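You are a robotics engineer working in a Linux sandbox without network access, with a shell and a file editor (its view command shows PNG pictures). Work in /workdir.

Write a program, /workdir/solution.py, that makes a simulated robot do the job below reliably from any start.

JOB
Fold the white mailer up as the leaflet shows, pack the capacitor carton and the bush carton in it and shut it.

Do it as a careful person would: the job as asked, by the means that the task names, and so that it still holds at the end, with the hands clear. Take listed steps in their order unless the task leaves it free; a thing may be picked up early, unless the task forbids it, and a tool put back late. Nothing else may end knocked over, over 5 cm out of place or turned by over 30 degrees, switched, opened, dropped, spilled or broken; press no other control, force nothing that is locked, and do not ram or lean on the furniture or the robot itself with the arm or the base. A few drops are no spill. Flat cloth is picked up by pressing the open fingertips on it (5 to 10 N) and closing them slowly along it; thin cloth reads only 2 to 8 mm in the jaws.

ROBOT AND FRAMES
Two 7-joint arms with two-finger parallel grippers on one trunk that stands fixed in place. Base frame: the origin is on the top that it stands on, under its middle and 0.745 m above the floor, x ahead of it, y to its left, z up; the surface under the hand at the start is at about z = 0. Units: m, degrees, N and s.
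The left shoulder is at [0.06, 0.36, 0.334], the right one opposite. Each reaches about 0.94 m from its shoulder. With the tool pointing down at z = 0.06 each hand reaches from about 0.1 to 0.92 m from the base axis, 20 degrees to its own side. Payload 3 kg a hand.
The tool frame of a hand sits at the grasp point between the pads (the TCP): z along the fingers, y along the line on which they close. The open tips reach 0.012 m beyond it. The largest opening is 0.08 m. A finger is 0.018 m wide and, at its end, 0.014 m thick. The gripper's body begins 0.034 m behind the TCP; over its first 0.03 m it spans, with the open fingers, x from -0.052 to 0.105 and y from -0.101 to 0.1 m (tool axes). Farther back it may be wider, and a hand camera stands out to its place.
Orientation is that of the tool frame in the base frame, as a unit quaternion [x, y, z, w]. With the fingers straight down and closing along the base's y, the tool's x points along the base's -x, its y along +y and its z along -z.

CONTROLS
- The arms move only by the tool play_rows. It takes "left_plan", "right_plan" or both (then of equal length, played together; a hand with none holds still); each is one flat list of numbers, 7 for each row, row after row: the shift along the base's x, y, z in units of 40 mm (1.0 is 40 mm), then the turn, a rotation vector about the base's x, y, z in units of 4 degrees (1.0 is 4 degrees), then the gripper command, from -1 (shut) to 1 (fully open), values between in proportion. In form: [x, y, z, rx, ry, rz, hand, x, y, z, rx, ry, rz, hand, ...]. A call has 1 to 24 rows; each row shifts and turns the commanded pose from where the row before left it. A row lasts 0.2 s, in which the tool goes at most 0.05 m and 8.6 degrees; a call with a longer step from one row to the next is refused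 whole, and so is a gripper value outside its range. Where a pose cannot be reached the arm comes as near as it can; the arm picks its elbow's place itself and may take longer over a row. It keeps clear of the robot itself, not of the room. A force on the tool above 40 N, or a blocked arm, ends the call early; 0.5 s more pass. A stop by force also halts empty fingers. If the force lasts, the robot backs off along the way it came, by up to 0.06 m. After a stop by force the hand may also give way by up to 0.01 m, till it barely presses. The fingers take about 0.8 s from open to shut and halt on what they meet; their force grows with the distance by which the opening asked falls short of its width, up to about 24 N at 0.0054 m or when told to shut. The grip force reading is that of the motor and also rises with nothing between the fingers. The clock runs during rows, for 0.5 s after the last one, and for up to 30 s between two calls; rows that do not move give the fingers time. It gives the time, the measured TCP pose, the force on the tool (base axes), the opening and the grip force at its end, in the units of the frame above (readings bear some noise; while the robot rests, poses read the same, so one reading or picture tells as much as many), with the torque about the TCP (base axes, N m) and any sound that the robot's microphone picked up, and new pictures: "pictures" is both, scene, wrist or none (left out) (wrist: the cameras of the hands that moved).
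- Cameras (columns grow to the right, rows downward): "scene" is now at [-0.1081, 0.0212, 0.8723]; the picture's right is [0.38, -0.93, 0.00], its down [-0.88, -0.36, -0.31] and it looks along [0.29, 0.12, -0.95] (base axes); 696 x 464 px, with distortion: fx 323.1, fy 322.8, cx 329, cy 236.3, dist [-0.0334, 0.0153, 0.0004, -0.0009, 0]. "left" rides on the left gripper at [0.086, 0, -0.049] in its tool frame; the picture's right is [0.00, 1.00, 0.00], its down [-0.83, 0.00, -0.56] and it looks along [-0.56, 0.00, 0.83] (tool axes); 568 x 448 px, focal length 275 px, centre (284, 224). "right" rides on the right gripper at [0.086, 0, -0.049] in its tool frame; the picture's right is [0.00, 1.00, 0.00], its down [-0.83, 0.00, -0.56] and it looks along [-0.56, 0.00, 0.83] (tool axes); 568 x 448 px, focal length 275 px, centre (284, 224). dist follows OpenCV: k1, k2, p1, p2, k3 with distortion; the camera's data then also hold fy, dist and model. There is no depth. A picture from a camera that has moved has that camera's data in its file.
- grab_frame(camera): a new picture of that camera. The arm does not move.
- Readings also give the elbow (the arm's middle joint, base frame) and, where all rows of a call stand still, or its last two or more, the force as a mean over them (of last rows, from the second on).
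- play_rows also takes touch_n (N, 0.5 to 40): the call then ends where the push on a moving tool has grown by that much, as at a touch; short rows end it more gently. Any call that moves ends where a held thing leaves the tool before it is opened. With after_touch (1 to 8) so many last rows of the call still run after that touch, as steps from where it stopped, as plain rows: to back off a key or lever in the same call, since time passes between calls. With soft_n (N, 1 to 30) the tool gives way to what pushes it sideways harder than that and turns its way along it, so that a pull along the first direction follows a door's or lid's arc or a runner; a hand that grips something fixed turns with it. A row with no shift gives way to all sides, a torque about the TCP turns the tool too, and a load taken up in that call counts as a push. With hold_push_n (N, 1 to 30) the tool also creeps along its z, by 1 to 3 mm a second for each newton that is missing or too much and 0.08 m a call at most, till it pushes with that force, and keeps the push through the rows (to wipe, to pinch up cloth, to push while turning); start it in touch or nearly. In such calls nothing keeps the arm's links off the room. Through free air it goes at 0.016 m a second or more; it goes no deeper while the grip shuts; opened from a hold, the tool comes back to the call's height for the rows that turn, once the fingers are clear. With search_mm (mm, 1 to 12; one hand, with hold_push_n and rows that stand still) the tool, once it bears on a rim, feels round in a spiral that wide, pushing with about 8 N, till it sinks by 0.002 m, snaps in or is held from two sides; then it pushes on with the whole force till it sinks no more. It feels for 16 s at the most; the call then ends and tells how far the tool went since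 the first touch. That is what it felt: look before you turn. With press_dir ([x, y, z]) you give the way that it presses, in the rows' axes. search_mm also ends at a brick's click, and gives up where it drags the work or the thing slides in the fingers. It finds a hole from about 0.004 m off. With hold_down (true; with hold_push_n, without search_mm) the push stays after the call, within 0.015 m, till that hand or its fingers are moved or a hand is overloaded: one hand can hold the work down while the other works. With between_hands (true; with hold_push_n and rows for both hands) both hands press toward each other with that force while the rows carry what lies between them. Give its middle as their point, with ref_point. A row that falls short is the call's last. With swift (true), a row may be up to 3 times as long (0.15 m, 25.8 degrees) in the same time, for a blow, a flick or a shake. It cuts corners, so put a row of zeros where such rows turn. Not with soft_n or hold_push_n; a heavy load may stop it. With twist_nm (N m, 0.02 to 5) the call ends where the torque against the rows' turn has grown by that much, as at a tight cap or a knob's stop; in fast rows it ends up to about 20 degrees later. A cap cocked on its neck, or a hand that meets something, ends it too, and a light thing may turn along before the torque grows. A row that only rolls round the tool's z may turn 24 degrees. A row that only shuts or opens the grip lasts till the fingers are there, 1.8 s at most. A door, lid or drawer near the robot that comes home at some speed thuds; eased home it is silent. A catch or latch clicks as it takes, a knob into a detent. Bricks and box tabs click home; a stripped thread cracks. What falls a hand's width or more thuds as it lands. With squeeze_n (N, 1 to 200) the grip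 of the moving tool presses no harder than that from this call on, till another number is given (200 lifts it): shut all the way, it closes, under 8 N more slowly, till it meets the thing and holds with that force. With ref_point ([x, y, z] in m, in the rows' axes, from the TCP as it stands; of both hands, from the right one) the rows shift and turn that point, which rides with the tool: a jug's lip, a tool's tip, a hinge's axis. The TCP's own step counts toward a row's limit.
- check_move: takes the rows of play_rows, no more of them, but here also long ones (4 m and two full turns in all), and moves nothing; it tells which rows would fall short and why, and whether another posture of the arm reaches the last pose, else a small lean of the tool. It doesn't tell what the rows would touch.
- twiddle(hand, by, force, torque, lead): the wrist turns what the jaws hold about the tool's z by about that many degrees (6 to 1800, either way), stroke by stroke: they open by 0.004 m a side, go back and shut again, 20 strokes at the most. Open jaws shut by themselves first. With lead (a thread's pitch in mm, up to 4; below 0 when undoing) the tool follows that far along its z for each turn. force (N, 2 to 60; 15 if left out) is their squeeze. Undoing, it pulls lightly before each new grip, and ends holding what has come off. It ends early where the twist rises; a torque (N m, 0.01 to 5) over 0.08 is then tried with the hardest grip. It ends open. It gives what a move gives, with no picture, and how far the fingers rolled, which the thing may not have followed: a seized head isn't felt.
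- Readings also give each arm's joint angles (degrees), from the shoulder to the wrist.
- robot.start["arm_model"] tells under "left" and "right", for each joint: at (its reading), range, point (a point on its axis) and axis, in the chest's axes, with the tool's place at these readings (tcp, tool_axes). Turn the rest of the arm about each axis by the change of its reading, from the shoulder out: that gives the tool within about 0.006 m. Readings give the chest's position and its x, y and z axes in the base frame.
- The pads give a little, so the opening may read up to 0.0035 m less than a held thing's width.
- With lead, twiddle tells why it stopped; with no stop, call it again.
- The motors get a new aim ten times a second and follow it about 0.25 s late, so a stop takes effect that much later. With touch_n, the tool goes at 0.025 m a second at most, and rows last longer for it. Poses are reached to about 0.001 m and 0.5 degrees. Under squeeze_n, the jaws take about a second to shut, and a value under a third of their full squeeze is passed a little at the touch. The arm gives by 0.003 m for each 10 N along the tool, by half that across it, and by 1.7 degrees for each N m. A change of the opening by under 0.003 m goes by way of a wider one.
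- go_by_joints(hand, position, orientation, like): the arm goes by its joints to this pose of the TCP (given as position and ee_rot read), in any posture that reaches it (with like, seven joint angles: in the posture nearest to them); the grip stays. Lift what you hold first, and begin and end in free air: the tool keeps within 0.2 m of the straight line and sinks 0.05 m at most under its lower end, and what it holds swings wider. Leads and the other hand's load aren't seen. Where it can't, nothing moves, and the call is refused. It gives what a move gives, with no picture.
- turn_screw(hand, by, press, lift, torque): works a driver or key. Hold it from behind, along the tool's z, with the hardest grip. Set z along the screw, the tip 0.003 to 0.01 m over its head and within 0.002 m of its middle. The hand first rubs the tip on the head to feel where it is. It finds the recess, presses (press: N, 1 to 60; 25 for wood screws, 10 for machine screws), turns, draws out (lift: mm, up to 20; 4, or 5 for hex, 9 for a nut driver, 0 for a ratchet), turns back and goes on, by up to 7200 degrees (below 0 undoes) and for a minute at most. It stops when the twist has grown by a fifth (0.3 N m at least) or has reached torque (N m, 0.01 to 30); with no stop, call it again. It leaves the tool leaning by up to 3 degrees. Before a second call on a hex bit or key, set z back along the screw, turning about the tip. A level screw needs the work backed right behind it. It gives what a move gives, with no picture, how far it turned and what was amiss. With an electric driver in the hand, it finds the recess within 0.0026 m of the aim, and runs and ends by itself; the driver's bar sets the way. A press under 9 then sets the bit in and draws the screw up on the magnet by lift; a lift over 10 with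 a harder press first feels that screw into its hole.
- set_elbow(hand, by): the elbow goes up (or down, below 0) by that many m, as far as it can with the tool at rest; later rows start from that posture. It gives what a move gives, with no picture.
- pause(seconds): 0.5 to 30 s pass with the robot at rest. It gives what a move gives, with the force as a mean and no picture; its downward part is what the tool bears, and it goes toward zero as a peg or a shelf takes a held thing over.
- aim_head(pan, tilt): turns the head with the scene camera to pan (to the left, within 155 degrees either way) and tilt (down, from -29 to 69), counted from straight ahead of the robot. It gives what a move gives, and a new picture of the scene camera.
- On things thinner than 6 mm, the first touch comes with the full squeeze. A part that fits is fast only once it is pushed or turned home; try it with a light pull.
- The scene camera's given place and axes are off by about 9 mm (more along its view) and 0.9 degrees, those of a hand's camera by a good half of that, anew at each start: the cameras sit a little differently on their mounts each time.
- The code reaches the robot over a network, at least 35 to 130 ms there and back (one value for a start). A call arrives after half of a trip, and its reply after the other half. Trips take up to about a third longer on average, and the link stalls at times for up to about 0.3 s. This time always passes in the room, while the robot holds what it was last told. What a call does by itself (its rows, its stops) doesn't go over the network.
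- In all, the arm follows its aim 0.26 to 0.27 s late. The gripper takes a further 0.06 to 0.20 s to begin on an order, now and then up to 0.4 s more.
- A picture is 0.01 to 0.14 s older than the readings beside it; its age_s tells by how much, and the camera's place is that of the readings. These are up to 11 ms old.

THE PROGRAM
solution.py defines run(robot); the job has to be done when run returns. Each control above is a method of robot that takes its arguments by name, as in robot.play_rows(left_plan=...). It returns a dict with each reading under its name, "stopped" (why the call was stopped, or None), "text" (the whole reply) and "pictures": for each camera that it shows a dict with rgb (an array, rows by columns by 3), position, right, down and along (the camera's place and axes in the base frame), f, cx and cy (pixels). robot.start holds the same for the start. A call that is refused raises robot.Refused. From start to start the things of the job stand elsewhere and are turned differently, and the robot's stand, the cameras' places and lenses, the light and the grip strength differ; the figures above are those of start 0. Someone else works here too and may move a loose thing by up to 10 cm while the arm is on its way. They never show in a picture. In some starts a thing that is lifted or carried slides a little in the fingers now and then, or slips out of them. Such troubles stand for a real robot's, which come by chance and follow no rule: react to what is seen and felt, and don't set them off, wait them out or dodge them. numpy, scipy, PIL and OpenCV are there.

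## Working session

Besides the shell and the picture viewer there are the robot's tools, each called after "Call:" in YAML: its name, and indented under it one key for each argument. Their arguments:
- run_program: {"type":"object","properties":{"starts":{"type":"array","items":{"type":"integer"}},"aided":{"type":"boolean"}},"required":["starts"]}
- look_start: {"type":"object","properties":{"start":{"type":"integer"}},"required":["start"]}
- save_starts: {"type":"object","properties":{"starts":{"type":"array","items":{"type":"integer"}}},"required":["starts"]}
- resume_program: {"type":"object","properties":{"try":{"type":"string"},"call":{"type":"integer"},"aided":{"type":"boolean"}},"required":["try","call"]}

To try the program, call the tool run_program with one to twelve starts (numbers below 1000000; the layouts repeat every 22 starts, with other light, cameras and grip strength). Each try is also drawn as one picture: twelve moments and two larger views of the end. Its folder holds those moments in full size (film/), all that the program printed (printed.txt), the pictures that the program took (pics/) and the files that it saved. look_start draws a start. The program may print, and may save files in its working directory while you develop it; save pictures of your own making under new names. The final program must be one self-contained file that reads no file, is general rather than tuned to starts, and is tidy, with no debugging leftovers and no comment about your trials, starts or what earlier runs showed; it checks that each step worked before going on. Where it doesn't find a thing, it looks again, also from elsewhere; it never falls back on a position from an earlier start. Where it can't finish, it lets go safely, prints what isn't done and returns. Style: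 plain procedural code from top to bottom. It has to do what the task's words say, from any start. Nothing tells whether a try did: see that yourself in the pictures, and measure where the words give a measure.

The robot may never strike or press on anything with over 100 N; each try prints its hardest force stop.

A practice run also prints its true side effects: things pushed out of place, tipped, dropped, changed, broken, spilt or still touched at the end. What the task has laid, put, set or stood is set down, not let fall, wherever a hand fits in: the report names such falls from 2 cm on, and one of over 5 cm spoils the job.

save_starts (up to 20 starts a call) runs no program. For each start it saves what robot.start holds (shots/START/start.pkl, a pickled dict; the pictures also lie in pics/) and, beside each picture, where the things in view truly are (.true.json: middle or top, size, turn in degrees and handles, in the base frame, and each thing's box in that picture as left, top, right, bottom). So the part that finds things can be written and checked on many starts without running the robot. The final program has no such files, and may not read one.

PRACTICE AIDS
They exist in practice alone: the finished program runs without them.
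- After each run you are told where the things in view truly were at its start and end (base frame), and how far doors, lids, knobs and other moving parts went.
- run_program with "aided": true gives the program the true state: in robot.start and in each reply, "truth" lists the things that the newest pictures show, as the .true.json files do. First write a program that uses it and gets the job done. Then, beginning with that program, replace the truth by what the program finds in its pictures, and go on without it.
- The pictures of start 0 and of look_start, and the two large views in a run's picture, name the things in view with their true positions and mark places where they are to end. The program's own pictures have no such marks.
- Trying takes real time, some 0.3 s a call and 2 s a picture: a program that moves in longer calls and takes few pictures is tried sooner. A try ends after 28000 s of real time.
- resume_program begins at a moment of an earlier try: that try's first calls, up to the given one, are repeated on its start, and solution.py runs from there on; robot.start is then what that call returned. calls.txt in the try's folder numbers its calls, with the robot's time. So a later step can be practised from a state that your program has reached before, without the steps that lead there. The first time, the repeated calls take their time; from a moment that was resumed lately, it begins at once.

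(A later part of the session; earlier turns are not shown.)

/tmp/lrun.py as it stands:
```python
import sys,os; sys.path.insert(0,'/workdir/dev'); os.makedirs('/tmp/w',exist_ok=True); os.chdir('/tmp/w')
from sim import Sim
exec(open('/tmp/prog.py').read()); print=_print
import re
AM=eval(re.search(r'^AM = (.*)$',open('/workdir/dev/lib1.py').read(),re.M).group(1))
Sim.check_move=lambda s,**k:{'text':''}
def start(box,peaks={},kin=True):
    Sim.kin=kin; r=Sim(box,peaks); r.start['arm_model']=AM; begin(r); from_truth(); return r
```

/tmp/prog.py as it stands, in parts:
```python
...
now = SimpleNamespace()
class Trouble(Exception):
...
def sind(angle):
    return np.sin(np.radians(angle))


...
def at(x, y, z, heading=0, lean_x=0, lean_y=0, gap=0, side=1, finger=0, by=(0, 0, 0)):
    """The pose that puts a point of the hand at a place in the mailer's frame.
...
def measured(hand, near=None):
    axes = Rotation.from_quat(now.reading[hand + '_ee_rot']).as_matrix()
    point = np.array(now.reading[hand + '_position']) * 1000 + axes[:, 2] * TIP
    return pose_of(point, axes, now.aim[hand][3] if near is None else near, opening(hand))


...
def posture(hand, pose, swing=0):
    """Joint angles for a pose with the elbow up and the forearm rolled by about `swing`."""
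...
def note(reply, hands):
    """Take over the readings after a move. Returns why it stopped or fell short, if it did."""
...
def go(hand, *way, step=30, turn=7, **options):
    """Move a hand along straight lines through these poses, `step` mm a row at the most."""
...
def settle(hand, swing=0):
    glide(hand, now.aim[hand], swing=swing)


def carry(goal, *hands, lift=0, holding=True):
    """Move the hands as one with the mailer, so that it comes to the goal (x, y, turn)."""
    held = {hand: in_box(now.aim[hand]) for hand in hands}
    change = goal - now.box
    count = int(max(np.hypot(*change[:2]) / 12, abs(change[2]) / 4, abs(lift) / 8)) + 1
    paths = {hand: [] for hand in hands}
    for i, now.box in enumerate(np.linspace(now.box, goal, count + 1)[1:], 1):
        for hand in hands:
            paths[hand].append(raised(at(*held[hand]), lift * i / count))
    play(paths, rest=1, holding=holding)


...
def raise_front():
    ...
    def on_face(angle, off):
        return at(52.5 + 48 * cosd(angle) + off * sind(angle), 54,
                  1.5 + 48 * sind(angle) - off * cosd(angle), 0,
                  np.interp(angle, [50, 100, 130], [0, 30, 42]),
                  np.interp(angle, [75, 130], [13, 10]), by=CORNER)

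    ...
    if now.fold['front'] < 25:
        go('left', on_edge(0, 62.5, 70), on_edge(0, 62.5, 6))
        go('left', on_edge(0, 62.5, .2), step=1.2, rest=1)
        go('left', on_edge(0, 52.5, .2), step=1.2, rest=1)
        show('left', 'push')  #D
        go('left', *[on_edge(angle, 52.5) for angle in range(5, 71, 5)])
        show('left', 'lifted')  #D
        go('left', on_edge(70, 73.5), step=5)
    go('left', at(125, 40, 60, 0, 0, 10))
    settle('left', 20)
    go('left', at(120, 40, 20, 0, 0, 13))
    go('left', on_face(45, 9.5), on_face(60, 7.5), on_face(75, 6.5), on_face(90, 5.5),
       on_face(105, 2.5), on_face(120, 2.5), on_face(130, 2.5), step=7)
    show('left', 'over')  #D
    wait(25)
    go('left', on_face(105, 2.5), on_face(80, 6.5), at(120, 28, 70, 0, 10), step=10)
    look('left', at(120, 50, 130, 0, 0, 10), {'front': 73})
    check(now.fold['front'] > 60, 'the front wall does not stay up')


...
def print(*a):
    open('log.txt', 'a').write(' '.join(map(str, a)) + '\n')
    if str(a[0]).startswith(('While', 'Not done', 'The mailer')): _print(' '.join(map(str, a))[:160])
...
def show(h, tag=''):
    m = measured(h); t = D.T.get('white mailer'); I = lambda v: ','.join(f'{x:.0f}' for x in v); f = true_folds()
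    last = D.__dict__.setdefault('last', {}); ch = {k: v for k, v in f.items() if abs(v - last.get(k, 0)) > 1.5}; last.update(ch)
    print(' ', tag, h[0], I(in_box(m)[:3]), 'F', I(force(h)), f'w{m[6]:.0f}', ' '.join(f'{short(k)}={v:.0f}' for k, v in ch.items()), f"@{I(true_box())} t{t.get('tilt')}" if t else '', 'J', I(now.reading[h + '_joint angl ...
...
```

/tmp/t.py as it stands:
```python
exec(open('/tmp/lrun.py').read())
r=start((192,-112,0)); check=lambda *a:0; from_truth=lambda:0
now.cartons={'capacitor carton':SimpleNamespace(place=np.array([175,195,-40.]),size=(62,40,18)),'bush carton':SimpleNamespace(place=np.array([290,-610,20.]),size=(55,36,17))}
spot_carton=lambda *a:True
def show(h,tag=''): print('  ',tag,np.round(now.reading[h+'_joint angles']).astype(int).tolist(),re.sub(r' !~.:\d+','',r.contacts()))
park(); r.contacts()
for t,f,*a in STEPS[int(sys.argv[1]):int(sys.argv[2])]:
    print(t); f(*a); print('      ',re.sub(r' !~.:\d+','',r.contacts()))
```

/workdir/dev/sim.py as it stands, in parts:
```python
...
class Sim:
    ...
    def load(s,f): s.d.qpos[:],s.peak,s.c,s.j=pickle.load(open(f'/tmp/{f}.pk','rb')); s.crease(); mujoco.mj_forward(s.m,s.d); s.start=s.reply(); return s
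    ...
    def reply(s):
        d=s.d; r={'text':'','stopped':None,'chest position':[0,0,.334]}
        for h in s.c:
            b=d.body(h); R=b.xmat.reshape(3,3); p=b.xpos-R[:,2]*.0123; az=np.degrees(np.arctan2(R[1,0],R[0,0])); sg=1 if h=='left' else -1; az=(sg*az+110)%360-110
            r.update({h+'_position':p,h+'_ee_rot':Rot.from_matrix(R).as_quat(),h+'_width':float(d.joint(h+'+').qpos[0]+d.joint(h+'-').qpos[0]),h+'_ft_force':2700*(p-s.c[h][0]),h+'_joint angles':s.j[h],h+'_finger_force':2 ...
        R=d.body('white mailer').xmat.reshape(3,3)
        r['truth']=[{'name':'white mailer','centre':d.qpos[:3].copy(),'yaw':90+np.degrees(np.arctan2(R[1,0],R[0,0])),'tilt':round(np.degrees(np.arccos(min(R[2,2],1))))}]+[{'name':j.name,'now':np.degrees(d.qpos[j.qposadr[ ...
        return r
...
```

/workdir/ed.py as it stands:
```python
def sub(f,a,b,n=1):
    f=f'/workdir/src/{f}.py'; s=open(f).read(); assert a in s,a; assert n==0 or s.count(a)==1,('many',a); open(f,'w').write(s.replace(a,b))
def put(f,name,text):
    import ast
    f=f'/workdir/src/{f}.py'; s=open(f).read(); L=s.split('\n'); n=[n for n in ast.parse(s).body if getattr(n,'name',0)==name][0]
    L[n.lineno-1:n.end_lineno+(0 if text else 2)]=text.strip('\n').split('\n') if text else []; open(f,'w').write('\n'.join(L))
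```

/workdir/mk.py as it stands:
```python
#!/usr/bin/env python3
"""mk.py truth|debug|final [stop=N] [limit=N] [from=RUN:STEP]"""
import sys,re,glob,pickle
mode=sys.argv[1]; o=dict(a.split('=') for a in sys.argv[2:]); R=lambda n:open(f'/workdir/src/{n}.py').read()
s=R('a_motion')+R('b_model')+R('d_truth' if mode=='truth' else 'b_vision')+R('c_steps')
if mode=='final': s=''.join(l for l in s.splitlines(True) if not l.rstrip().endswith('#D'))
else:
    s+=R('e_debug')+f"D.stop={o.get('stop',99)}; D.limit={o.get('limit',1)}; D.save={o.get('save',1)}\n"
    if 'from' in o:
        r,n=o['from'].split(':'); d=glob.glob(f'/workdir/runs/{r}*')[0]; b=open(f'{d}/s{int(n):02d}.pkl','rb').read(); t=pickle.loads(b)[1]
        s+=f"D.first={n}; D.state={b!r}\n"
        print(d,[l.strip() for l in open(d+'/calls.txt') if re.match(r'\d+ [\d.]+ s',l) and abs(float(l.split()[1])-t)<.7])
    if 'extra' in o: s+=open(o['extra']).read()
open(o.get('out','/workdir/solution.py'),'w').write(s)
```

```bash
cd /workdir; python3 - <<'E'
from ed import *
sub('c_steps',"""    settle('left', 20)
""","""    settle('left', -20)
""")
sub('c_steps',"np.interp(angle, [50, 100, 130], [0, 30, 42])","np.interp(angle, [45, 75, 130], [7, 24, 42])")
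E
./mk.py truth out=/tmp/prog.py;  python3 /tmp/t.py 2 20
```

```text
measuring the left camera
       
placing the blank
       
measuring the right camera
       
raising the front wall
   press [54, 20, 24, 167, 45, -6, 32]  !Lpole:7 !Rj4:173 !Rpost:5
   push [43, 31, 15, 142, 2, -2, -127]  !Lpole:1 !gap-3L.bulgeR.wrist !Lleaf:-23
   lifted [26, 23, 33, 145, 7, 9, -131]  !Lleaf:-14 !gap-7L.bulgeR.wrist
   over [-1, 47, 53, 133, 3, 37, -134]  !gap-4L.bulgeR.wrist !Lleaf:-12 !Lpole:-58
        !gap17L.bulgeR.wrist !Lpole:-58 !Lleaf:-1
creasing the back wall
   press [54, 21, 30, 168, 48, -9, 35]  !Rpost:3
   push [51, 29, 13, 145, 0, -5, -119]  !gap4L.bulgeR.wrist
   tipped [5, 28, 55, 144, 12, 22, -134]  !gap-1L.bulgeR.wrist
        !gap1L.bulgeR.wrist !Lpole:0 !Rpost:3 !Rj4:174
raising the back wall
   press [59, 30, -43, 164, -62, -23, 61]  !Rleaf:-4
   wing [-34, 21, 77, 160, -57, 5, 7] 
   over [61, 21, -16, 134, 54, 66, -86]  !Rleaf:-2 !Rj4:173 !Lpole:4 !Lleaf:-1
        !Lpole:4
folding the left ears
   held [-1, 16, 30, 165, -30, 3, -32]  !Rleaf:3
   front ear [55, 16, 1, 155, -2, 8, -123]  !Rleaf:3 !Lpole:0 !Lshirt:11 !gap29L.bodyR.block
   back ear 1 [0, 31, 45, 153, -41, 7, -92]  !Lpole:-2 !gap12L.bodyR.block
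   back ear 2 [28, 18, 31, 152, 22, 26, -135]  !Lpole:1 !gap20L.bodyR.block
        !Lpole:12
raising the left wall
   held [0, 16, 28, 165, -30, 2, -32]  !Rleaf:3
   edge [40, 20, 1, 163, -35, -7, -113]  !Lshirt:0
   arc [6, 9, 39, 166, -24, 5, -121]  !Lshirt:0
   curl [9, 10, 35, 164, -23, 5, -114] 
   pulled [17, 6, 41, 149, -14, 34, -109]  !gap11L.bodyR.wrist
        !gap26L.bodyR.block
rolling the left wall in
   held [0, 16, 28, 165, -30, 2, -32]  !Rleaf:3
   rolled [0, 3, 59, 159, -9, 20, -113]  !Lpole:0
   astride [22, 22, 31, 149, -46, 16, -83]  !gap15L.bodyR.block
   propped [41, 14, 25, 164, -62, 7, -53]  !Rleaf:5 !gap9L.bodyR.body
   near [45, 16, 19, 163, -73, 5, -44]  !gap11L.bodyR.wrist
   pinched [45, 16, 18, 163, -73, 5, -44]  !gap14L.bodyR.block
        !gap15L.bodyR.block !Lj4:173 !Lpole:9
folding the right ears
   held [19, 16, 22, 165, -26, -1, -11]  !Lshirt:1 !Lpole:4
   front ear [49, 13, 1, 163, -4, 4, -138]  !Lpole:4 !Lshirt:0 !Rleaf:4 !gap29L.blockR.body
   back ear 1 [-11, 26, 51, 163, -33, 7, -117]  !Rj4:174 !R-SHORT:1 !gap12L.blockR.body
   back ear 2 [23, 12, 31, 160, 19, 27, -148]  !gap25L.blockR.body
       
raising the right wall
   held [20, 16, 21, 164, -27, -1, -11]  !Lpole:4 !Lshirt:0
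   edge [31, 18, 0, 168, -33, -8, -137]  !Rj4:173
   arc [-23, 7, 57, 172, -25, 4, -142] 
   curl [-15, 9, 50, 169, -24, 5, -134] 
   pulled [0, -5, 57, 160, -3, 29, -132]  !gap11L.wristR.body
        !gap26L.blockR.body
rolling the right wall in
   held [20, 16, 21, 164, -27, -1, -11]  !Lpole:4 !Lshirt:0
   rolled [23, -7, 37, 168, 13, 17, -145] 
   astride [34, 15, 16, 161, -38, 7, -105]  !gap15L.blockR.body
   near [37, 17, 10, 161, -43, 4, -102]  !gap15L.blockR.body
   pinched [37, 16, 10, 161, -43, 4, -102]  !gap15L.blockR.body
        !gap16L.blockR.body
packing the capacitor carton
   held [17, 31, 39, 131, -34, 35, -57]  !Lpole:-1 !Lshirt:0 !Lleaf:3
   gripped -40 0 [76, 35, 2, 121, -2, 24, -60]  !Lpole:-36 !Lleaf:11 !Rpole:-1 !Rshirt:0
   in [54, 14, 1, 165, -20, 1, -55]  !Rpole:-0 !Rleaf:-1
       
packing the bush carton
   gripped -160 0 [-48, 17, 0, 163, -4, 0, -64]  !Rj4:173
   in [43, 18, 9, 157, -24, 6, -55]  !Rleaf:-54 !Rj4:173
       
folding the right wing
   held [50, 11, 2, 157, 15, 17, -53]  !Lpole:-36 !Lleaf:-2
   wing 90 [88, -3, -34, 158, 39, 36, -98]  !gap7L.blockR.body
   wing 170 [95, -3, -41, 161, 54, 43, -179]  !gap7L.blockR.body
        !gap15L.bodyR.body !Lleaf:11
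folding the left wing
   held [8, 10, 35, 162, -7, 14, -41]  !Lleaf:11
   wing 90 [103, 3, -45, 152, 45, 38, -99]  !gap21L.bodyR.block
   wing 170 [105, 3, -46, 155, 60, 46, -179]  !gap7L.bodyR.block !Lpole:1
        !gap11L.bodyR.body !Lpole:10
folding the tuck flap
   held [12, 14, 32, 156, -10, 17, -36]  !Rleaf:5
   bent [83, -1, -32, 147, 44, 67, -65]  !gap14L.blockR.bulge
   pushed [77, -4, -8, 158, 25, 34, -42]  !gap12L.blockR.bulge !Rleaf:5 !Lpost:8
       
shutting the lid
   held [24, 11, 33, 160, -5, 13, -28]  !Rleaf:5 !gap20L.blockR.wrist
   lid 30 [74, -16, -5, 162, 25, 44, -85]  !gap20L.blockR.wrist !Lpole:7 !Rpost:1
   creased [71, 5, -11, 153, 36, 40, -107] 
   on [77, -3, -14, 158, 26, 37, -95] 
   foot [82, -7, -9, 163, 30, 33, -89] 
   tucked [84, 1, -9, 162, 51, 27, -107]  !Rpost:9
   pressed [85, 5, -6, 160, 83, 15, -137]  !Rj5:83
       
```

```bash
cd /workdir; python3 - <<'E'
from ed import *
sub('c_steps',"""    go('left', at(125, 40, 60, 0, 0, 10))
    settle('left', -20)
    go('left', at(120, 40, 20, 0, 0, 13))
""","""    go('left', at(125, 66, 60, 0, 0, 13))
    settle('left', SW)
    go('left', at(120, 66, 20, 0, 0, 13))
""")
sub('c_steps',"off * sind(angle), 54,","off * sind(angle), 80,")
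sub('c_steps',"[45, 75, 130], [7, 24, 42]","[45, 75, 130], [0, 20, 42]")
sub('c_steps',"at(120, 28, 70, 0, 10), step=10)","at(115, 60, 70, 0, 8, 10), step=10)")
E
for s in 0 10 20; do ./mk.py truth out=/tmp/prog.py; echo "SW=$s" >> /tmp/prog.py; python3 /tmp/t.py 5 6 | tail -2; done
```

```text
   over [2, 40, 49, 137, 14, 38, -144]  !gap-4L.bulgeR.wrist !Lleaf:-16 !Lpole:-43
        !gap23L.bulgeR.wrist !Lpole:-37 !Lleaf:-1
   over [10, 35, 43, 136, 24, 40, -151]  !gap-4L.bulgeR.wrist !Lleaf:-16 !Lpole:-26
        !gap16L.bulgeR.wrist !Lpole:-17 !Lleaf:-1
   over [21, 31, 33, 135, 34, 43, -157]  !gap-20L.bulgeR.wrist !Lleaf:-16 !Lpole:-0
        !gap11L.bulgeR.wrist !Lpole:9 !Lleaf:-1
```

```bash
cd /workdir; grep -l "set_elbow" runs/*/calls.txt | head; python3 - <<'E'
from ed import *
sub('c_steps',"settle('left', SW)","settle('left', 5)")
sub('c_steps',"""    go('left', on_face(45, 9.5), on_face(60, 7.5), on_face(75, 6.5), on_face(90, 5.5),
       on_face(105, 2.5), on_face(120, 2.5), on_face(130, 2.5), step=7)
""","""    go('left', on_face(45, 9.5), on_face(60, 7.5), on_face(75, 6.5), on_face(90, 5.5), step=7)
    show('left', 'up')  #D
    lift_elbow('left')
    show('left', 'elbow')  #D
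    go('left', on_face(105, 2.5), on_face(120, 2.5), on_face(130, 2.5), step=7)
""")
sub('a_motion',"""def carry(goal,""","""def lift_elbow(hand):
    note(now.robot.set_elbow(hand=hand, by=.1), [hand])


def carry(goal,""")
E
cat >> /tmp/lrun.py <<'E'
def _se(s,hand,by):
    import kin; p=measured(hand); js=[posture(hand,p,w) for w in range(-60,61,10)]
    s.j[hand]=list(max(js,key=lambda j:kin.fk(hand,np.radians(j))[2][3][2])); return s.reply()
Sim.set_elbow=_se
E
./mk.py truth out=/tmp/prog.py; python3 /tmp/t.py 5 6; ./mk.py truth stop=8
```

```text
raising the front wall
   press [54, 20, 24, 167, 45, -6, 32]  !Lpole:7 !Rj4:173 !Rpost:5
   push [43, 31, 15, 142, 2, -2, -127]  !Lpole:1 !gap-3L.bulgeR.wrist !Lleaf:-23
   lifted [26, 23, 33, 145, 7, 9, -131]  !Lleaf:-14 !gap-7L.bulgeR.wrist
   up [8, 29, 46, 142, 18, 26, -146]  !gap-4L.bulgeR.wrist !Lleaf:-16 !Lpole:2
   elbow [52, 20, 5, 139, 49, 36, -167] 
   over [49, 26, 6, 133, 50, 52, -168]  !Lleaf:6 !gap21L.bulgeR.wrist
        !gap7L.bulgeR.wrist !Lleaf:-1
```

Call:
run_program:
  starts: [0,7]
  aided: true

```text
start 0: the program crashed; ended at 1 s after 2 calls; force stops 0; side effects: none; picture: runs/111_start0/film.png
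truly, at the start (base frame, m): white mailer middle [0.19, -0.055, 0.002], turned 111.0 degrees; capacitor carton middle [0.035, 0.228, 0.009], turned -47.0 degrees; white mailer inside top [0.187, -0.057, 0.003], turned 111.0 degrees; bush carton middle [0.17, 0.215, 0.009], turned -129.0 degrees; mailer leaflet middle [0.495, -0.199, 0.133], turned -80.0 degrees; yellow t-shirt middle [0.311, 0.308, 0.032], its own corners (two of the hem, then the upper outer ends) [[0.29, 0.365, 0.001], [0.337, 0.315, 0.001], [0.301, 0.202, 0.004], [0.275, 0.28, 0.001]], the middle of its top edge [0.278, 0.293, 0.059], 18% lying open; switch base leaflet middle [0.579, 0.662, 0.468], turned -90.0 degrees; green shorts middle [0.601, 0.264, 0.031], its own corners (two of the hem, then the upper outer ends) [[0.638, 0.233, 0.001], [0.675, 0.33, 0.002], [0.484, 0.33, 0.002], [0.559, 0.211, 0.002]], the middle of its top edge [0.5, 0.178, 0.001], 22% lying open; white mailer left front ear middle [0.304, -0.127, 0.002], turned to -0.0 degrees (shut 90.0, open 0.0); white mailer front wall middle [0.267, -0.026, 0.002], turned to 0.0 degrees (shut 90.0, open 0.0); white mailer right front ear middle [0.227, 0.075, 0.002], turned to -0.0 degrees (shut 90.0, open 0.0); white mailer left outer wall middle [0.233, -0.165, 0.002], turned to -0.0 degrees (shut 90.0, open 0.0); white mailer left wall top middle [0.245, -0.196, 0.002], turned to 0.0 degrees (shut 90.0, open 0.0); white mailer left inner wall middle [0.256, -0.226, 0.002], turned to 0.0 degrees (shut 90.0, open 0.0)
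truly, at the end (base frame, m): white mailer middle [0.19, -0.055, 0.002], turned 111.0 degrees; capacitor carton middle [0.035, 0.228, 0.009], turned -47.0 degrees; white mailer inside top [0.187, -0.057, 0.003], turned 111.0 degrees; bush carton middle [0.17, 0.215, 0.009], turned -129.0 degrees; mailer leaflet middle [0.495, -0.199, 0.133], turned -80.0 degrees; yellow t-shirt middle [0.311, 0.308, 0.032], its own corners (two of the hem, then the upper outer ends) [[0.29, 0.365, 0.001], [0.337, 0.315, 0.001], [0.301, 0.202, 0.004], [0.275, 0.28, 0.001]], the middle of its top edge [0.278, 0.293, 0.059], 18% lying open; switch base leaflet middle [0.579, 0.662, 0.468], turned -90.0 degrees; green shorts middle [0.601, 0.264, 0.031], its own corners (two of the hem, then the upper outer ends) [[0.638, 0.233, 0.001], [0.675, 0.33, 0.002], [0.484, 0.33, 0.002], [0.559, 0.211, 0.002]], the middle of its top edge [0.5, 0.178, 0.001], 22% lying open; white mailer left front ear middle [0.304, -0.127, 0.002], turned to -0.0 degrees (shut 90.0, open 0.0); white mailer front wall middle [0.267, -0.026, 0.002], turned to 0.0 degrees (shut 90.0, open 0.0); white mailer right front ear middle [0.227, 0.075, 0.002], turned to -0.0 degrees (shut 90.0, open 0.0); white mailer left outer wall middle [0.233, -0.165, 0.002], turned to -0.0 degrees (shut 90.0, open 0.0); white mailer left wall top middle [0.245, -0.196, 0.002], turned to 0.0 degrees (shut 90.0, open 0.0); white mailer left inner wall middle [0.256, -0.226, 0.002], turned to 0.0 degrees (shut 90.0, open 0.0)
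truly, parts that move: white mailer left front ear turns from 90 (shut) to 0 (open) degrees: -0 at the start, -0 to -0 on the way, -0 at the end; white mailer front wall turns from 90 (shut) to 0 (open) degrees: 0 at the start, 0 to 0 on the way, 0 at the end; white mailer right front ear turns from 90 (shut) to 0 (open) degrees: -0 at the start, -0 to -0 on the way, -0 at the end; white mailer left outer wall turns from 90 (shut) to 0 (open) degrees: -0 at the start, -0 to -0 on the way, -0 at the end; white mailer left wall top turns from 90 (shut) to 0 (open) degrees: 0 at the start, 0 to 0 on the way, 0 at the end; white mailer left inner wall turns from 90 (shut) to 0 (open) degrees: 0 at the start, 0 to 0 on the way, 0 at the end
Traceback (most recent call last):
  File "solution.py", line 1191, in run
    try: _run(robot)
         ~~~~^^^^^^^
  File "solution.py", line 1128, in run
    debug_step(number, title)  #D
    ~~~~~~~~~~^^^^^^^^^^^^^^^
  File "solution.py", line 1175, in debug_step
    if hasattr(now.robot, 'contacts'): print('   ', now.robot.contacts())
                                                    ~~~~~~~~~~~~~~~~~~^^
Refused: no such method

start 7: the program crashed; ended at 1 s after 2 calls; force stops 0; side effects: none; picture: runs/111_start7/film.png
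truly, at the start (base frame, m): white mailer middle [0.199, -0.273, 0.002], turned 80.0 degrees; capacitor carton middle [0.285, -0.654, 0.009], turned 165.0 degrees; white mailer inside top [0.195, -0.273, 0.003], turned 80.0 degrees; bush carton middle [0.132, -0.67, 0.009], turned 44.0 degrees; yellow t-shirt middle [-0.011, -0.708, 0.032], its own corners (two of the hem, then the upper outer ends) [[0.01, -0.765, 0.001], [-0.037, -0.715, 0.001], [-0.001, -0.602, 0.004], [0.025, -0.68, 0.001]], the middle of its top edge [0.022, -0.693, 0.059], 18% lying open; white mailer right front ear middle [0.297, -0.182, 0.002], turned to -0.0 degrees (shut 90.0, open 0.0); white mailer right inner wall middle [0.232, -0.093, 0.002], turned to 0.0 degrees (shut 90.0, open 0.0); white mailer right wall top middle [0.226, -0.125, 0.002], turned to 0.0 degrees (shut 90.0, open 0.0); white mailer right outer wall middle [0.22, -0.157, 0.002], turned to -0.0 degrees (shut 90.0, open 0.0)
truly, at the end (base frame, m): white mailer middle [0.199, -0.273, 0.002], turned 80.0 degrees; capacitor carton middle [0.285, -0.654, 0.009], turned 165.0 degrees; white mailer inside top [0.195, -0.273, 0.003], turned 80.0 degrees; bush carton middle [0.132, -0.67, 0.009], turned 44.0 degrees; yellow t-shirt middle [-0.011, -0.708, 0.032], its own corners (two of the hem, then the upper outer ends) [[0.01, -0.765, 0.001], [-0.037, -0.715, 0.001], [-0.001, -0.602, 0.004], [0.025, -0.68, 0.001]], the middle of its top edge [0.022, -0.693, 0.059], 18% lying open; white mailer right front ear middle [0.297, -0.182, 0.002], turned to -0.0 degrees (shut 90.0, open 0.0); white mailer right inner wall middle [0.232, -0.093, 0.002], turned to 0.0 degrees (shut 90.0, open 0.0); white mailer right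 wall top middle [0.226, -0.125, 0.002], turned to 0.0 degrees (shut 90.0, open 0.0); white mailer right outer wall middle [0.22, -0.157, 0.002], turned to -0.0 degrees (shut 90.0, open 0.0)
truly, parts that move: white mailer right front ear turns from 90 (shut) to 0 (open) degrees: -0 at the start, -0 to -0 on the way, -0 at the end; white mailer right inner wall turns from 90 (shut) to 0 (open) degrees: 0 at the start, 0 to 0 on the way, 0 at the end; white mailer right wall top turns from 90 (shut) to 0 (open) degrees: 0 at the start, 0 to 0 on the way, 0 at the end; white mailer right outer wall turns from 90 (shut) to 0 (open) degrees: -0 at the start, -0 to -0 on the way, -0 at the end
Traceback (most recent call last):
  File "solution.py", line 1191, in run
    try: _run(robot)
         ~~~~^^^^^^^
  File "solution.py", line 1128, in run
    debug_step(number, title)  #D
    ~~~~~~~~~~^^^^^^^^^^^^^^^
  File "solution.py", line 1175, in debug_step
    if hasattr(now.robot, 'contacts'): print('   ', now.robot.contacts())
                                                    ~~~~~~~~~~~~~~~~~~^^
Refused: no such method
```

```bash
cd /workdir; sed -i "s/hasattr(now.robot, 'contacts')/hasattr(type(now.robot), 'contacts')/g" src/e_debug.py; ./mk.py truth stop=8
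```

```text
(no output)
```

Call:
run_program:
  starts: [0,7]
  aided: true

```text
start 0: the program ran to its end; ended at 44 s after 67 calls; force stops 0; side effects: none; picture: runs/112_start0/film.png
truly, at the start (base frame, m): white mailer middle [0.19, -0.055, 0.002], turned 111.0 degrees; capacitor carton middle [0.035, 0.228, 0.009], turned -47.0 degrees; white mailer inside top [0.187, -0.057, 0.003], turned 111.0 degrees; bush carton middle [0.17, 0.215, 0.009], turned -129.0 degrees; mailer leaflet middle [0.495, -0.199, 0.133], turned -80.0 degrees; yellow t-shirt middle [0.311, 0.308, 0.032], its own corners (two of the hem, then the upper outer ends) [[0.29, 0.365, 0.001], [0.337, 0.315, 0.001], [0.301, 0.202, 0.004], [0.275, 0.28, 0.001]], the middle of its top edge [0.278, 0.293, 0.059], 18% lying open; switch base leaflet middle [0.579, 0.662, 0.468], turned -90.0 degrees; green shorts middle [0.601, 0.264, 0.031], its own corners (two of the hem, then the upper outer ends) [[0.638, 0.233, 0.001], [0.675, 0.33, 0.002], [0.484, 0.33, 0.002], [0.559, 0.211, 0.002]], the middle of its top edge [0.5, 0.178, 0.001], 22% lying open; white mailer left front ear middle [0.304, -0.127, 0.002], turned to -0.0 degrees (shut 90.0, open 0.0); white mailer front wall middle [0.267, -0.026, 0.002], turned to 0.0 degrees (shut 90.0, open 0.0); white mailer right front ear middle [0.227, 0.075, 0.002], turned to -0.0 degrees (shut 90.0, open 0.0); white mailer left outer wall middle [0.233, -0.165, 0.002], turned to -0.0 degrees (shut 90.0, open 0.0); white mailer left wall top middle [0.245, -0.196, 0.002], turned to 0.0 degrees (shut 90.0, open 0.0); white mailer left inner wall middle [0.256, -0.226, 0.002], turned to 0.0 degrees (shut 90.0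, open 0.0)
truly, at the end (base frame, m): white mailer middle [0.19, -0.055, 0.002], turned 111.0 degrees; capacitor carton middle [0.035, 0.228, 0.009], turned -47.0 degrees; white mailer inside top [0.187, -0.057, 0.003], turned 111.0 degrees; bush carton middle [0.174, 0.194, 0.009], turned -84.0 degrees; white mailer right inner wall middle [0.125, 0.116, 0.002], turned to 0.0 degrees (shut 90.0, open 0.0); white mailer right front ear middle [0.227, 0.075, 0.002], turned to -0.0 degrees (shut 90.0, open 0.0); white mailer right wall top middle [0.136, 0.086, 0.002], turned to 0.0 degrees (shut 90.0, open 0.0); yellow t-shirt middle [0.311, 0.308, 0.032], its own corners (two of the hem, then the upper outer ends) [[0.29, 0.365, 0.001], [0.337, 0.315, 0.001], [0.301, 0.202, 0.004], [0.275, 0.28, 0.001]], the middle of its top edge [0.278, 0.293, 0.059], 18% lying open; white mailer right outer wall middle [0.148, 0.055, 0.002], turned to -0.0 degrees (shut 90.0, open 0.0); white mailer right back ear middle [0.076, 0.017, 0.002], turned to 0.0 degrees (shut 90.0, open 0.0); white mailer front wall middle [0.267, -0.026, 0.002], turned to 0.0 degrees (shut 90.0, open 0.0); white mailer back wall middle [0.114, -0.085, 0.002], turned to -0.0 degrees (shut 90.0, open 0.0); white mailer right lid wing middle [0.003, -0.022, 0.002], turned to 0.0 degrees (shut 90.0, open 0.0); green shorts middle [0.601, 0.264, 0.031], its own corners (two of the hem, then the upper outer ends) [[0.638, 0.233, 0.001], [0.675, 0.33, 0.002], [0.484, 0.33, 0.002], [0.559, 0.211, 0.002]], the middle of its top edge [0.5, 0.178, 0.001], 22% lying open; white mailer left front ear middle [0.304, -0.127, 0.002], turned to -0.0 degrees (shut 90.0, open 0.0); white mailer lid middle [0.039, -0.113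, 0.002], turned to -0.0 degrees (shut 90.0, open 0.0)
truly, parts that move: white mailer left front ear turns from 90 (shut) to 0 (open) degrees: -0 at the start, -0 to -0 on the way, -0 at the end; white mailer front wall turns from 90 (shut) to 0 (open) degrees: 0 at the start, 0 to 0 on the way, 0 at the end; white mailer right front ear turns from 90 (shut) to 0 (open) degrees: -0 at the start, -0 to -0 on the way, -0 at the end; white mailer left outer wall turns from 90 (shut) to 0 (open) degrees: -0 at the start, -0 to -0 on the way, -0 at the end; white mailer left wall top turns from 90 (shut) to 0 (open) degrees: 0 at the start, 0 to 0 on the way, 0 at the end; white mailer left inner wall turns from 90 (shut) to 0 (open) degrees: 0 at the start, 0 to 0 on the way, 0 at the end; white mailer left back ear turns from 90 (shut) to 0 (open) degrees: 0 at the start, 0 to 0 on the way, 0 at the end; white mailer right inner wall turns from 90 (shut) to 0 (open) degrees: 0 at the start, 0 to 0 on the way, 0 at the end
While clearing the table: the capacitor carton is out of reach

start 7: the program ran to its end; ended at 9 s after 7 calls; force stops 1, the hardest at 40 N; side effects: rack is still touched; picture: runs/112_start7/film.png
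truly, at the start (base frame, m): white mailer middle [0.199, -0.273, 0.002], turned 80.0 degrees; capacitor carton middle [0.285, -0.654, 0.009], turned 165.0 degrees; white mailer inside top [0.195, -0.273, 0.003], turned 80.0 degrees; bush carton middle [0.132, -0.67, 0.009], turned 44.0 degrees; yellow t-shirt middle [-0.011, -0.708, 0.032], its own corners (two of the hem, then the upper outer ends) [[0.01, -0.765, 0.001], [-0.037, -0.715, 0.001], [-0.001, -0.602, 0.004], [0.025, -0.68, 0.001]], the middle of its top edge [0.022, -0.693, 0.059], 18% lying open; white mailer right front ear middle [0.297, -0.182, 0.002], turned to -0.0 degrees (shut 90.0, open 0.0); white mailer right inner wall middle [0.232, -0.093, 0.002], turned to 0.0 degrees (shut 90.0, open 0.0); white mailer right wall top middle [0.226, -0.125, 0.002], turned to 0.0 degrees (shut 90.0, open 0.0); white mailer right outer wall middle [0.22, -0.157, 0.002], turned to -0.0 degrees (shut 90.0, open 0.0)
truly, at the end (base frame, m): white mailer middle [0.199, -0.273, 0.002], turned 80.0 degrees; capacitor carton middle [0.285, -0.654, 0.009], turned 165.0 degrees; white mailer inside top [0.195, -0.273, 0.003], turned 80.0 degrees; white mailer right inner wall middle [0.232, -0.093, 0.002], turned to 0.0 degrees (shut 90.0, open 0.0); white mailer right wall top middle [0.226, -0.125, 0.002], turned to 0.0 degrees (shut 90.0, open 0.0); white mailer left inner wall middle [0.166, -0.454, 0.002], turned to 0.0 degrees (shut 90.0, open 0.0); white mailer left front ear middle [0.259, -0.394, 0.002], turned to -0.0 degrees (shut 90.0, open 0.0); white mailer left wall top middle [0.172, -0.422, 0.002], turned to 0.0 degrees (shut 90.0, open 0.0); white mailer right outer wall middle [0.22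, -0.157, 0.002], turned to -0.0 degrees (shut 90.0, open 0.0); white mailer right front ear middle [0.297, -0.182, 0.002], turned to -0.0 degrees (shut 90.0, open 0.0); white mailer left outer wall middle [0.177, -0.39, 0.002], turned to -0.0 degrees (shut 90.0, open 0.0); white mailer right back ear middle [0.139, -0.153, 0.002], turned to 0.0 degrees (shut 90.0, open 0.0); white mailer front wall middle [0.279, -0.288, 0.002], turned to 0.0 degrees (shut 90.0, open 0.0)
truly, parts that move: white mailer right front ear turns from 90 (shut) to 0 (open) degrees: -0 at the start, -0 to -0 on the way, -0 at the end; white mailer right inner wall turns from 90 (shut) to 0 (open) degrees: 0 at the start, 0 to 0 on the way, 0 at the end; white mailer right wall top turns from 90 (shut) to 0 (open) degrees: 0 at the start, 0 to 0 on the way, 0 at the end; white mailer right outer wall turns from 90 (shut) to 0 (open) degrees: -0 at the start, -0 to -0 on the way, -0 at the end; white mailer left inner wall turns from 90 (shut) to 0 (open) degrees: 0 at the start, 0 to 0 on the way, 0 at the end; white mailer left wall top turns from 90 (shut) to 0 (open) degrees: 0 at the start, 0 to 0 on the way, 0 at the end; white mailer left outer wall turns from 90 (shut) to 0 (open) degrees: -0 at the start, -0 to -0 on the way, -0 at the end; white mailer left front ear turns from 90 (shut) to 0 (open) degrees: -0 at the start, -0 to -0 on the way, -0 at the end
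While finding the things: stopped (left hand): the force on the tool passed its limit at 40 N (the readings are from after the stop); the commanded pose is now
```

```bash
cd /workdir; for d in runs/112*; do echo $d; cat $d/log.txt | cut -c1-250; done
```

```text
runs/112_start0
0 finding the things t 1.0 box [0. 0. 0.]
1 clearing the table t 11.6 box [190. -55.  21.]
  gripped -39 0 r 79,259,8 F 0,-0,0 w54  @190,-55,21 t0 J 76,37,3,117,-5,26,-59 
While clearing the table: the capacitor carton is out of reach
  TROUBLE l 337,208,330 F -1,-0,-1 w80  @190,-55,21 t0 J 16,-30,-1,146,-0,63,-75 
  TROUBLE r 98,228,150 F -1,0,1 w80  @190,-55,21 t0 J 75,17,0,123,-0,40,-54 
runs/112_start7
0 finding the things t 1.1 box [0. 0. 0.]
   !! ['stopped (left hand): the force on the tool passed its limit at 40 N (the readings are from after the stop); the commanded pose is now the measured one']
While finding the things: stopped (left hand): the force on the tool passed its limit at 40 N (the readings are from after the stop); the commanded pose is now the measured one stopped (left hand): the force on the tool passed its limit at 40 N (the 
  TROUBLE l 298,56,315 F 0,-0,-0 w80  @199,-273,-10 t0 J 50,-29,1,148,1,60,-3 
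  TROUBLE r 300,-580,331 F 0,-0,-1 w80  @199,-273,-10 t0 J -43,-42,0,155,0,67,-88 
```

View /workdir/runs/112_start7/film.png

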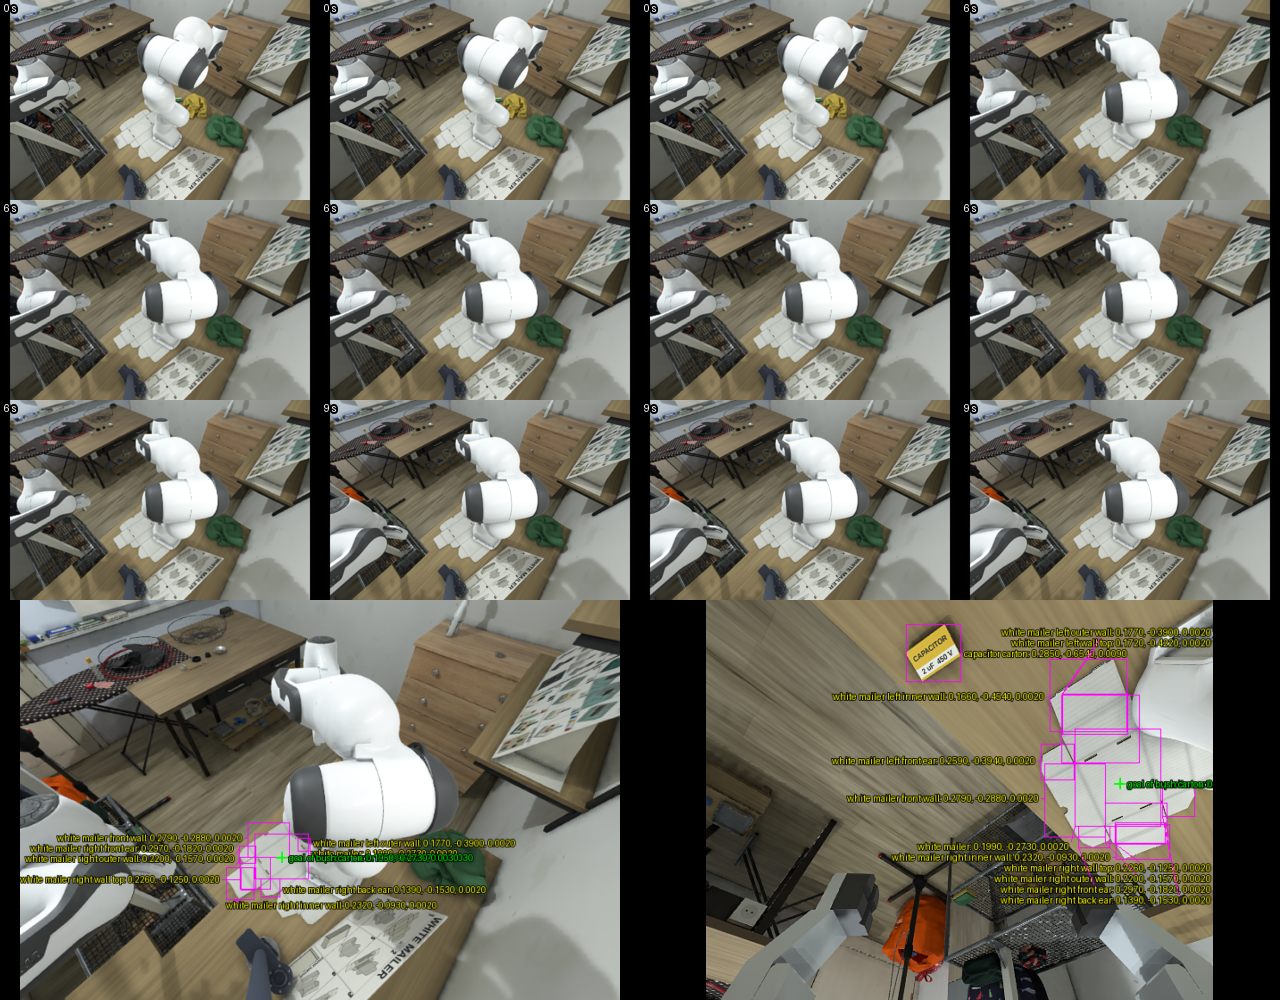

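```bash
cd /workdir; cat runs/112_start7/calls.txt | cut -c1-250; python3 - <<'E'
import pickle,numpy as np
for s in range(22):
    d=pickle.load(open(f'shots/{s}/start.pkl','rb'))
    print(s,[np.round(np.array(d[h+'_position'])*1000).astype(int).tolist() for h in('left','right')],[np.round(d[h+'_joint angles']).astype(int).tolist() for h in('left','right')],d.get('head pan, tilt'))
E
tail -30 runs/112_start0/calls.txt | cut -c1-150 | head -8
```

```text
1 1.1 s pause
2 2.0 s go_by_joints
3 3.5 s go_by_joints
4 4.9 s go_by_joints
5 6.3 s go_by_joints
6 7.7 s go_by_joints
7 9.1 s go_by_joints
0 [[438, 349, 344], [485, -14, 303]] [[2, -31, 0, 147, 0, 64, 2], [34, 2, 5, 121, 0, 57, 39]] [22.2, 71.7]
1 [[484, -32, 237], [68, -780, 283]] [[69, 13, -28, 119, 8, 50, 38], [-89, -19, 0, 146, 0, 52, -89]] [-31.6, 56.9]
2 [[535, -26, 301], [69, -780, 240]] [[35, 13, 5, 107, -1, 61, 40], [-86, -14, -2, 149, -1, 45, -88]] [-47.9, 58.4]
3 [[637, 264, 294], [601, -264, 329]] [[5, 8, 5, 114, -1, 58, 10], [5, 1, 5, 118, 0, 61, 10]] [-30.7, 67.5]
4 [[448, 336, 319], [512, -116, 305]] [[3, -27, 1, 148, 0, 59, 3], [-4, -5, 32, 128, 3, 57, 26]] [20.5, 65.2]
5 [[381, 410, 240], [481, 65, 271]] [[-14, -33, 5, 165, 4, 48, -12], [41, 12, 4, 112, -1, 56, 46]] [21.1, 71.7]
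6 [[570, 191, 278], [490, -227, 271]] [[14, 2, 4, 125, 0, 54, 18], [-5, -13, 22, 142, 6, 50, 12]] [5.2, 71.2]
7 [[528, -30, 302], [69, -780, 311]] [[37, 12, 3, 108, -1, 60, 40], [-86, -21, -3, 144, -1, 57, -88]] [-48.1, 55.6]
8 [[644, -58, 288], [371, -470, 296]] [[34, 33, 2, 78, -1, 69, 36], [-24, -38, 4, 160, 3, 58, -22]] [-30.4, 63.9]
9 [[575, -44, 240], [69, -780, 300]] [[34, 24, 4, 100, -2, 56, 39], [-83, -20, -6, 145, -2, 55, -87]] [-53.2, 66.0]
10 [[524, -104, 263], [421, -450, 342]] [[40, 22, 5, 98, -2, 59, 46], [-15, -32, 1, 148, 0, 64, -14]] [-33.1, 63.1]
11 [[537, -92, 303], [68, -780, 344]] [[41, 20, 3, 95, -1, 64, 44], [-89, -23, 0, 141, 0, 62, -89]] [-56.0, 68.8]
12 [[555, -72, 323], [69, -780, 264]] [[37, 20, 4, 94, -2, 67, 42], [-82, -17, -6, 148, -2, 49, -87]] [-37.9, 62.7]
13 [[484, -27, 275], [69, -780, 254]] [[38, 8, 5, 117, -1, 55, 43], [-90, -16, 1, 148, 0, 47, -89]] [-64.8, 64.0]
14 [[536, -62, 299], [69, -780, 237]] [[8, 21, 38, 101, -14, 63, 51], [-89, -14, 0, 150, 0, 44, -89]] [-39.4, 49.1]
15 [[574, -50, 258], [383, -413, 331]] [[39, 23, -1, 98, 0, 59, 38], [-10, -41, 0, 156, 0, 65, -10]] [-36.1, 62.4]
16 [[350, 336, 291], [543, 20, 272]] [[2, -47, 3, 166, 2, 61, 3], [34, 15, 5, 108, -1, 57, 39]] [22.8, 71.6]
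17 [[552, -88, 304], [69, -780, 343]] [[39, 22, 4, 93, -2, 65, 43], [-86, -23, -2, 141, -1, 62, -88]] [-53.3, 63.2]
18 [[485, -5, 261], [69, -780, 261]] [[35, 7, 6, 121, -1, 52, 41], [-86, -16, -3, 148, -1, 48, -88]] [-39.4, 61.2]
19 [[525, 264, 245], [521, -165, 316]] [[6, -6, 6, 139, 1, 47, 11], [17, -7, 5, 129, 1, 58, 22]] [5.2, 62.5]
20 [[620, -117, 257], [69, -780, 232]] [[36, 38, 6, 74, -4, 68, 42], [-89, -13, 0, 150, 0, 44, -89]] [-40.0, 58.7]
21 [[477, 334, 305], [662, -159, 326]] [[2, -21, 2, 145, 1, 56, 3], [14, 15, 6, 99, -2, 66, 20]] [-5.9, 71.7]
38 40.9 s go_by_joints
39 42.2 s go_by_joints
40 42.2 s grab_frame
41 42.3 s check_move
42 43.2 s go_by_joints
43 43.2 s grab_frame
44 43.3 s check_move
45 43.4 s check_move
```

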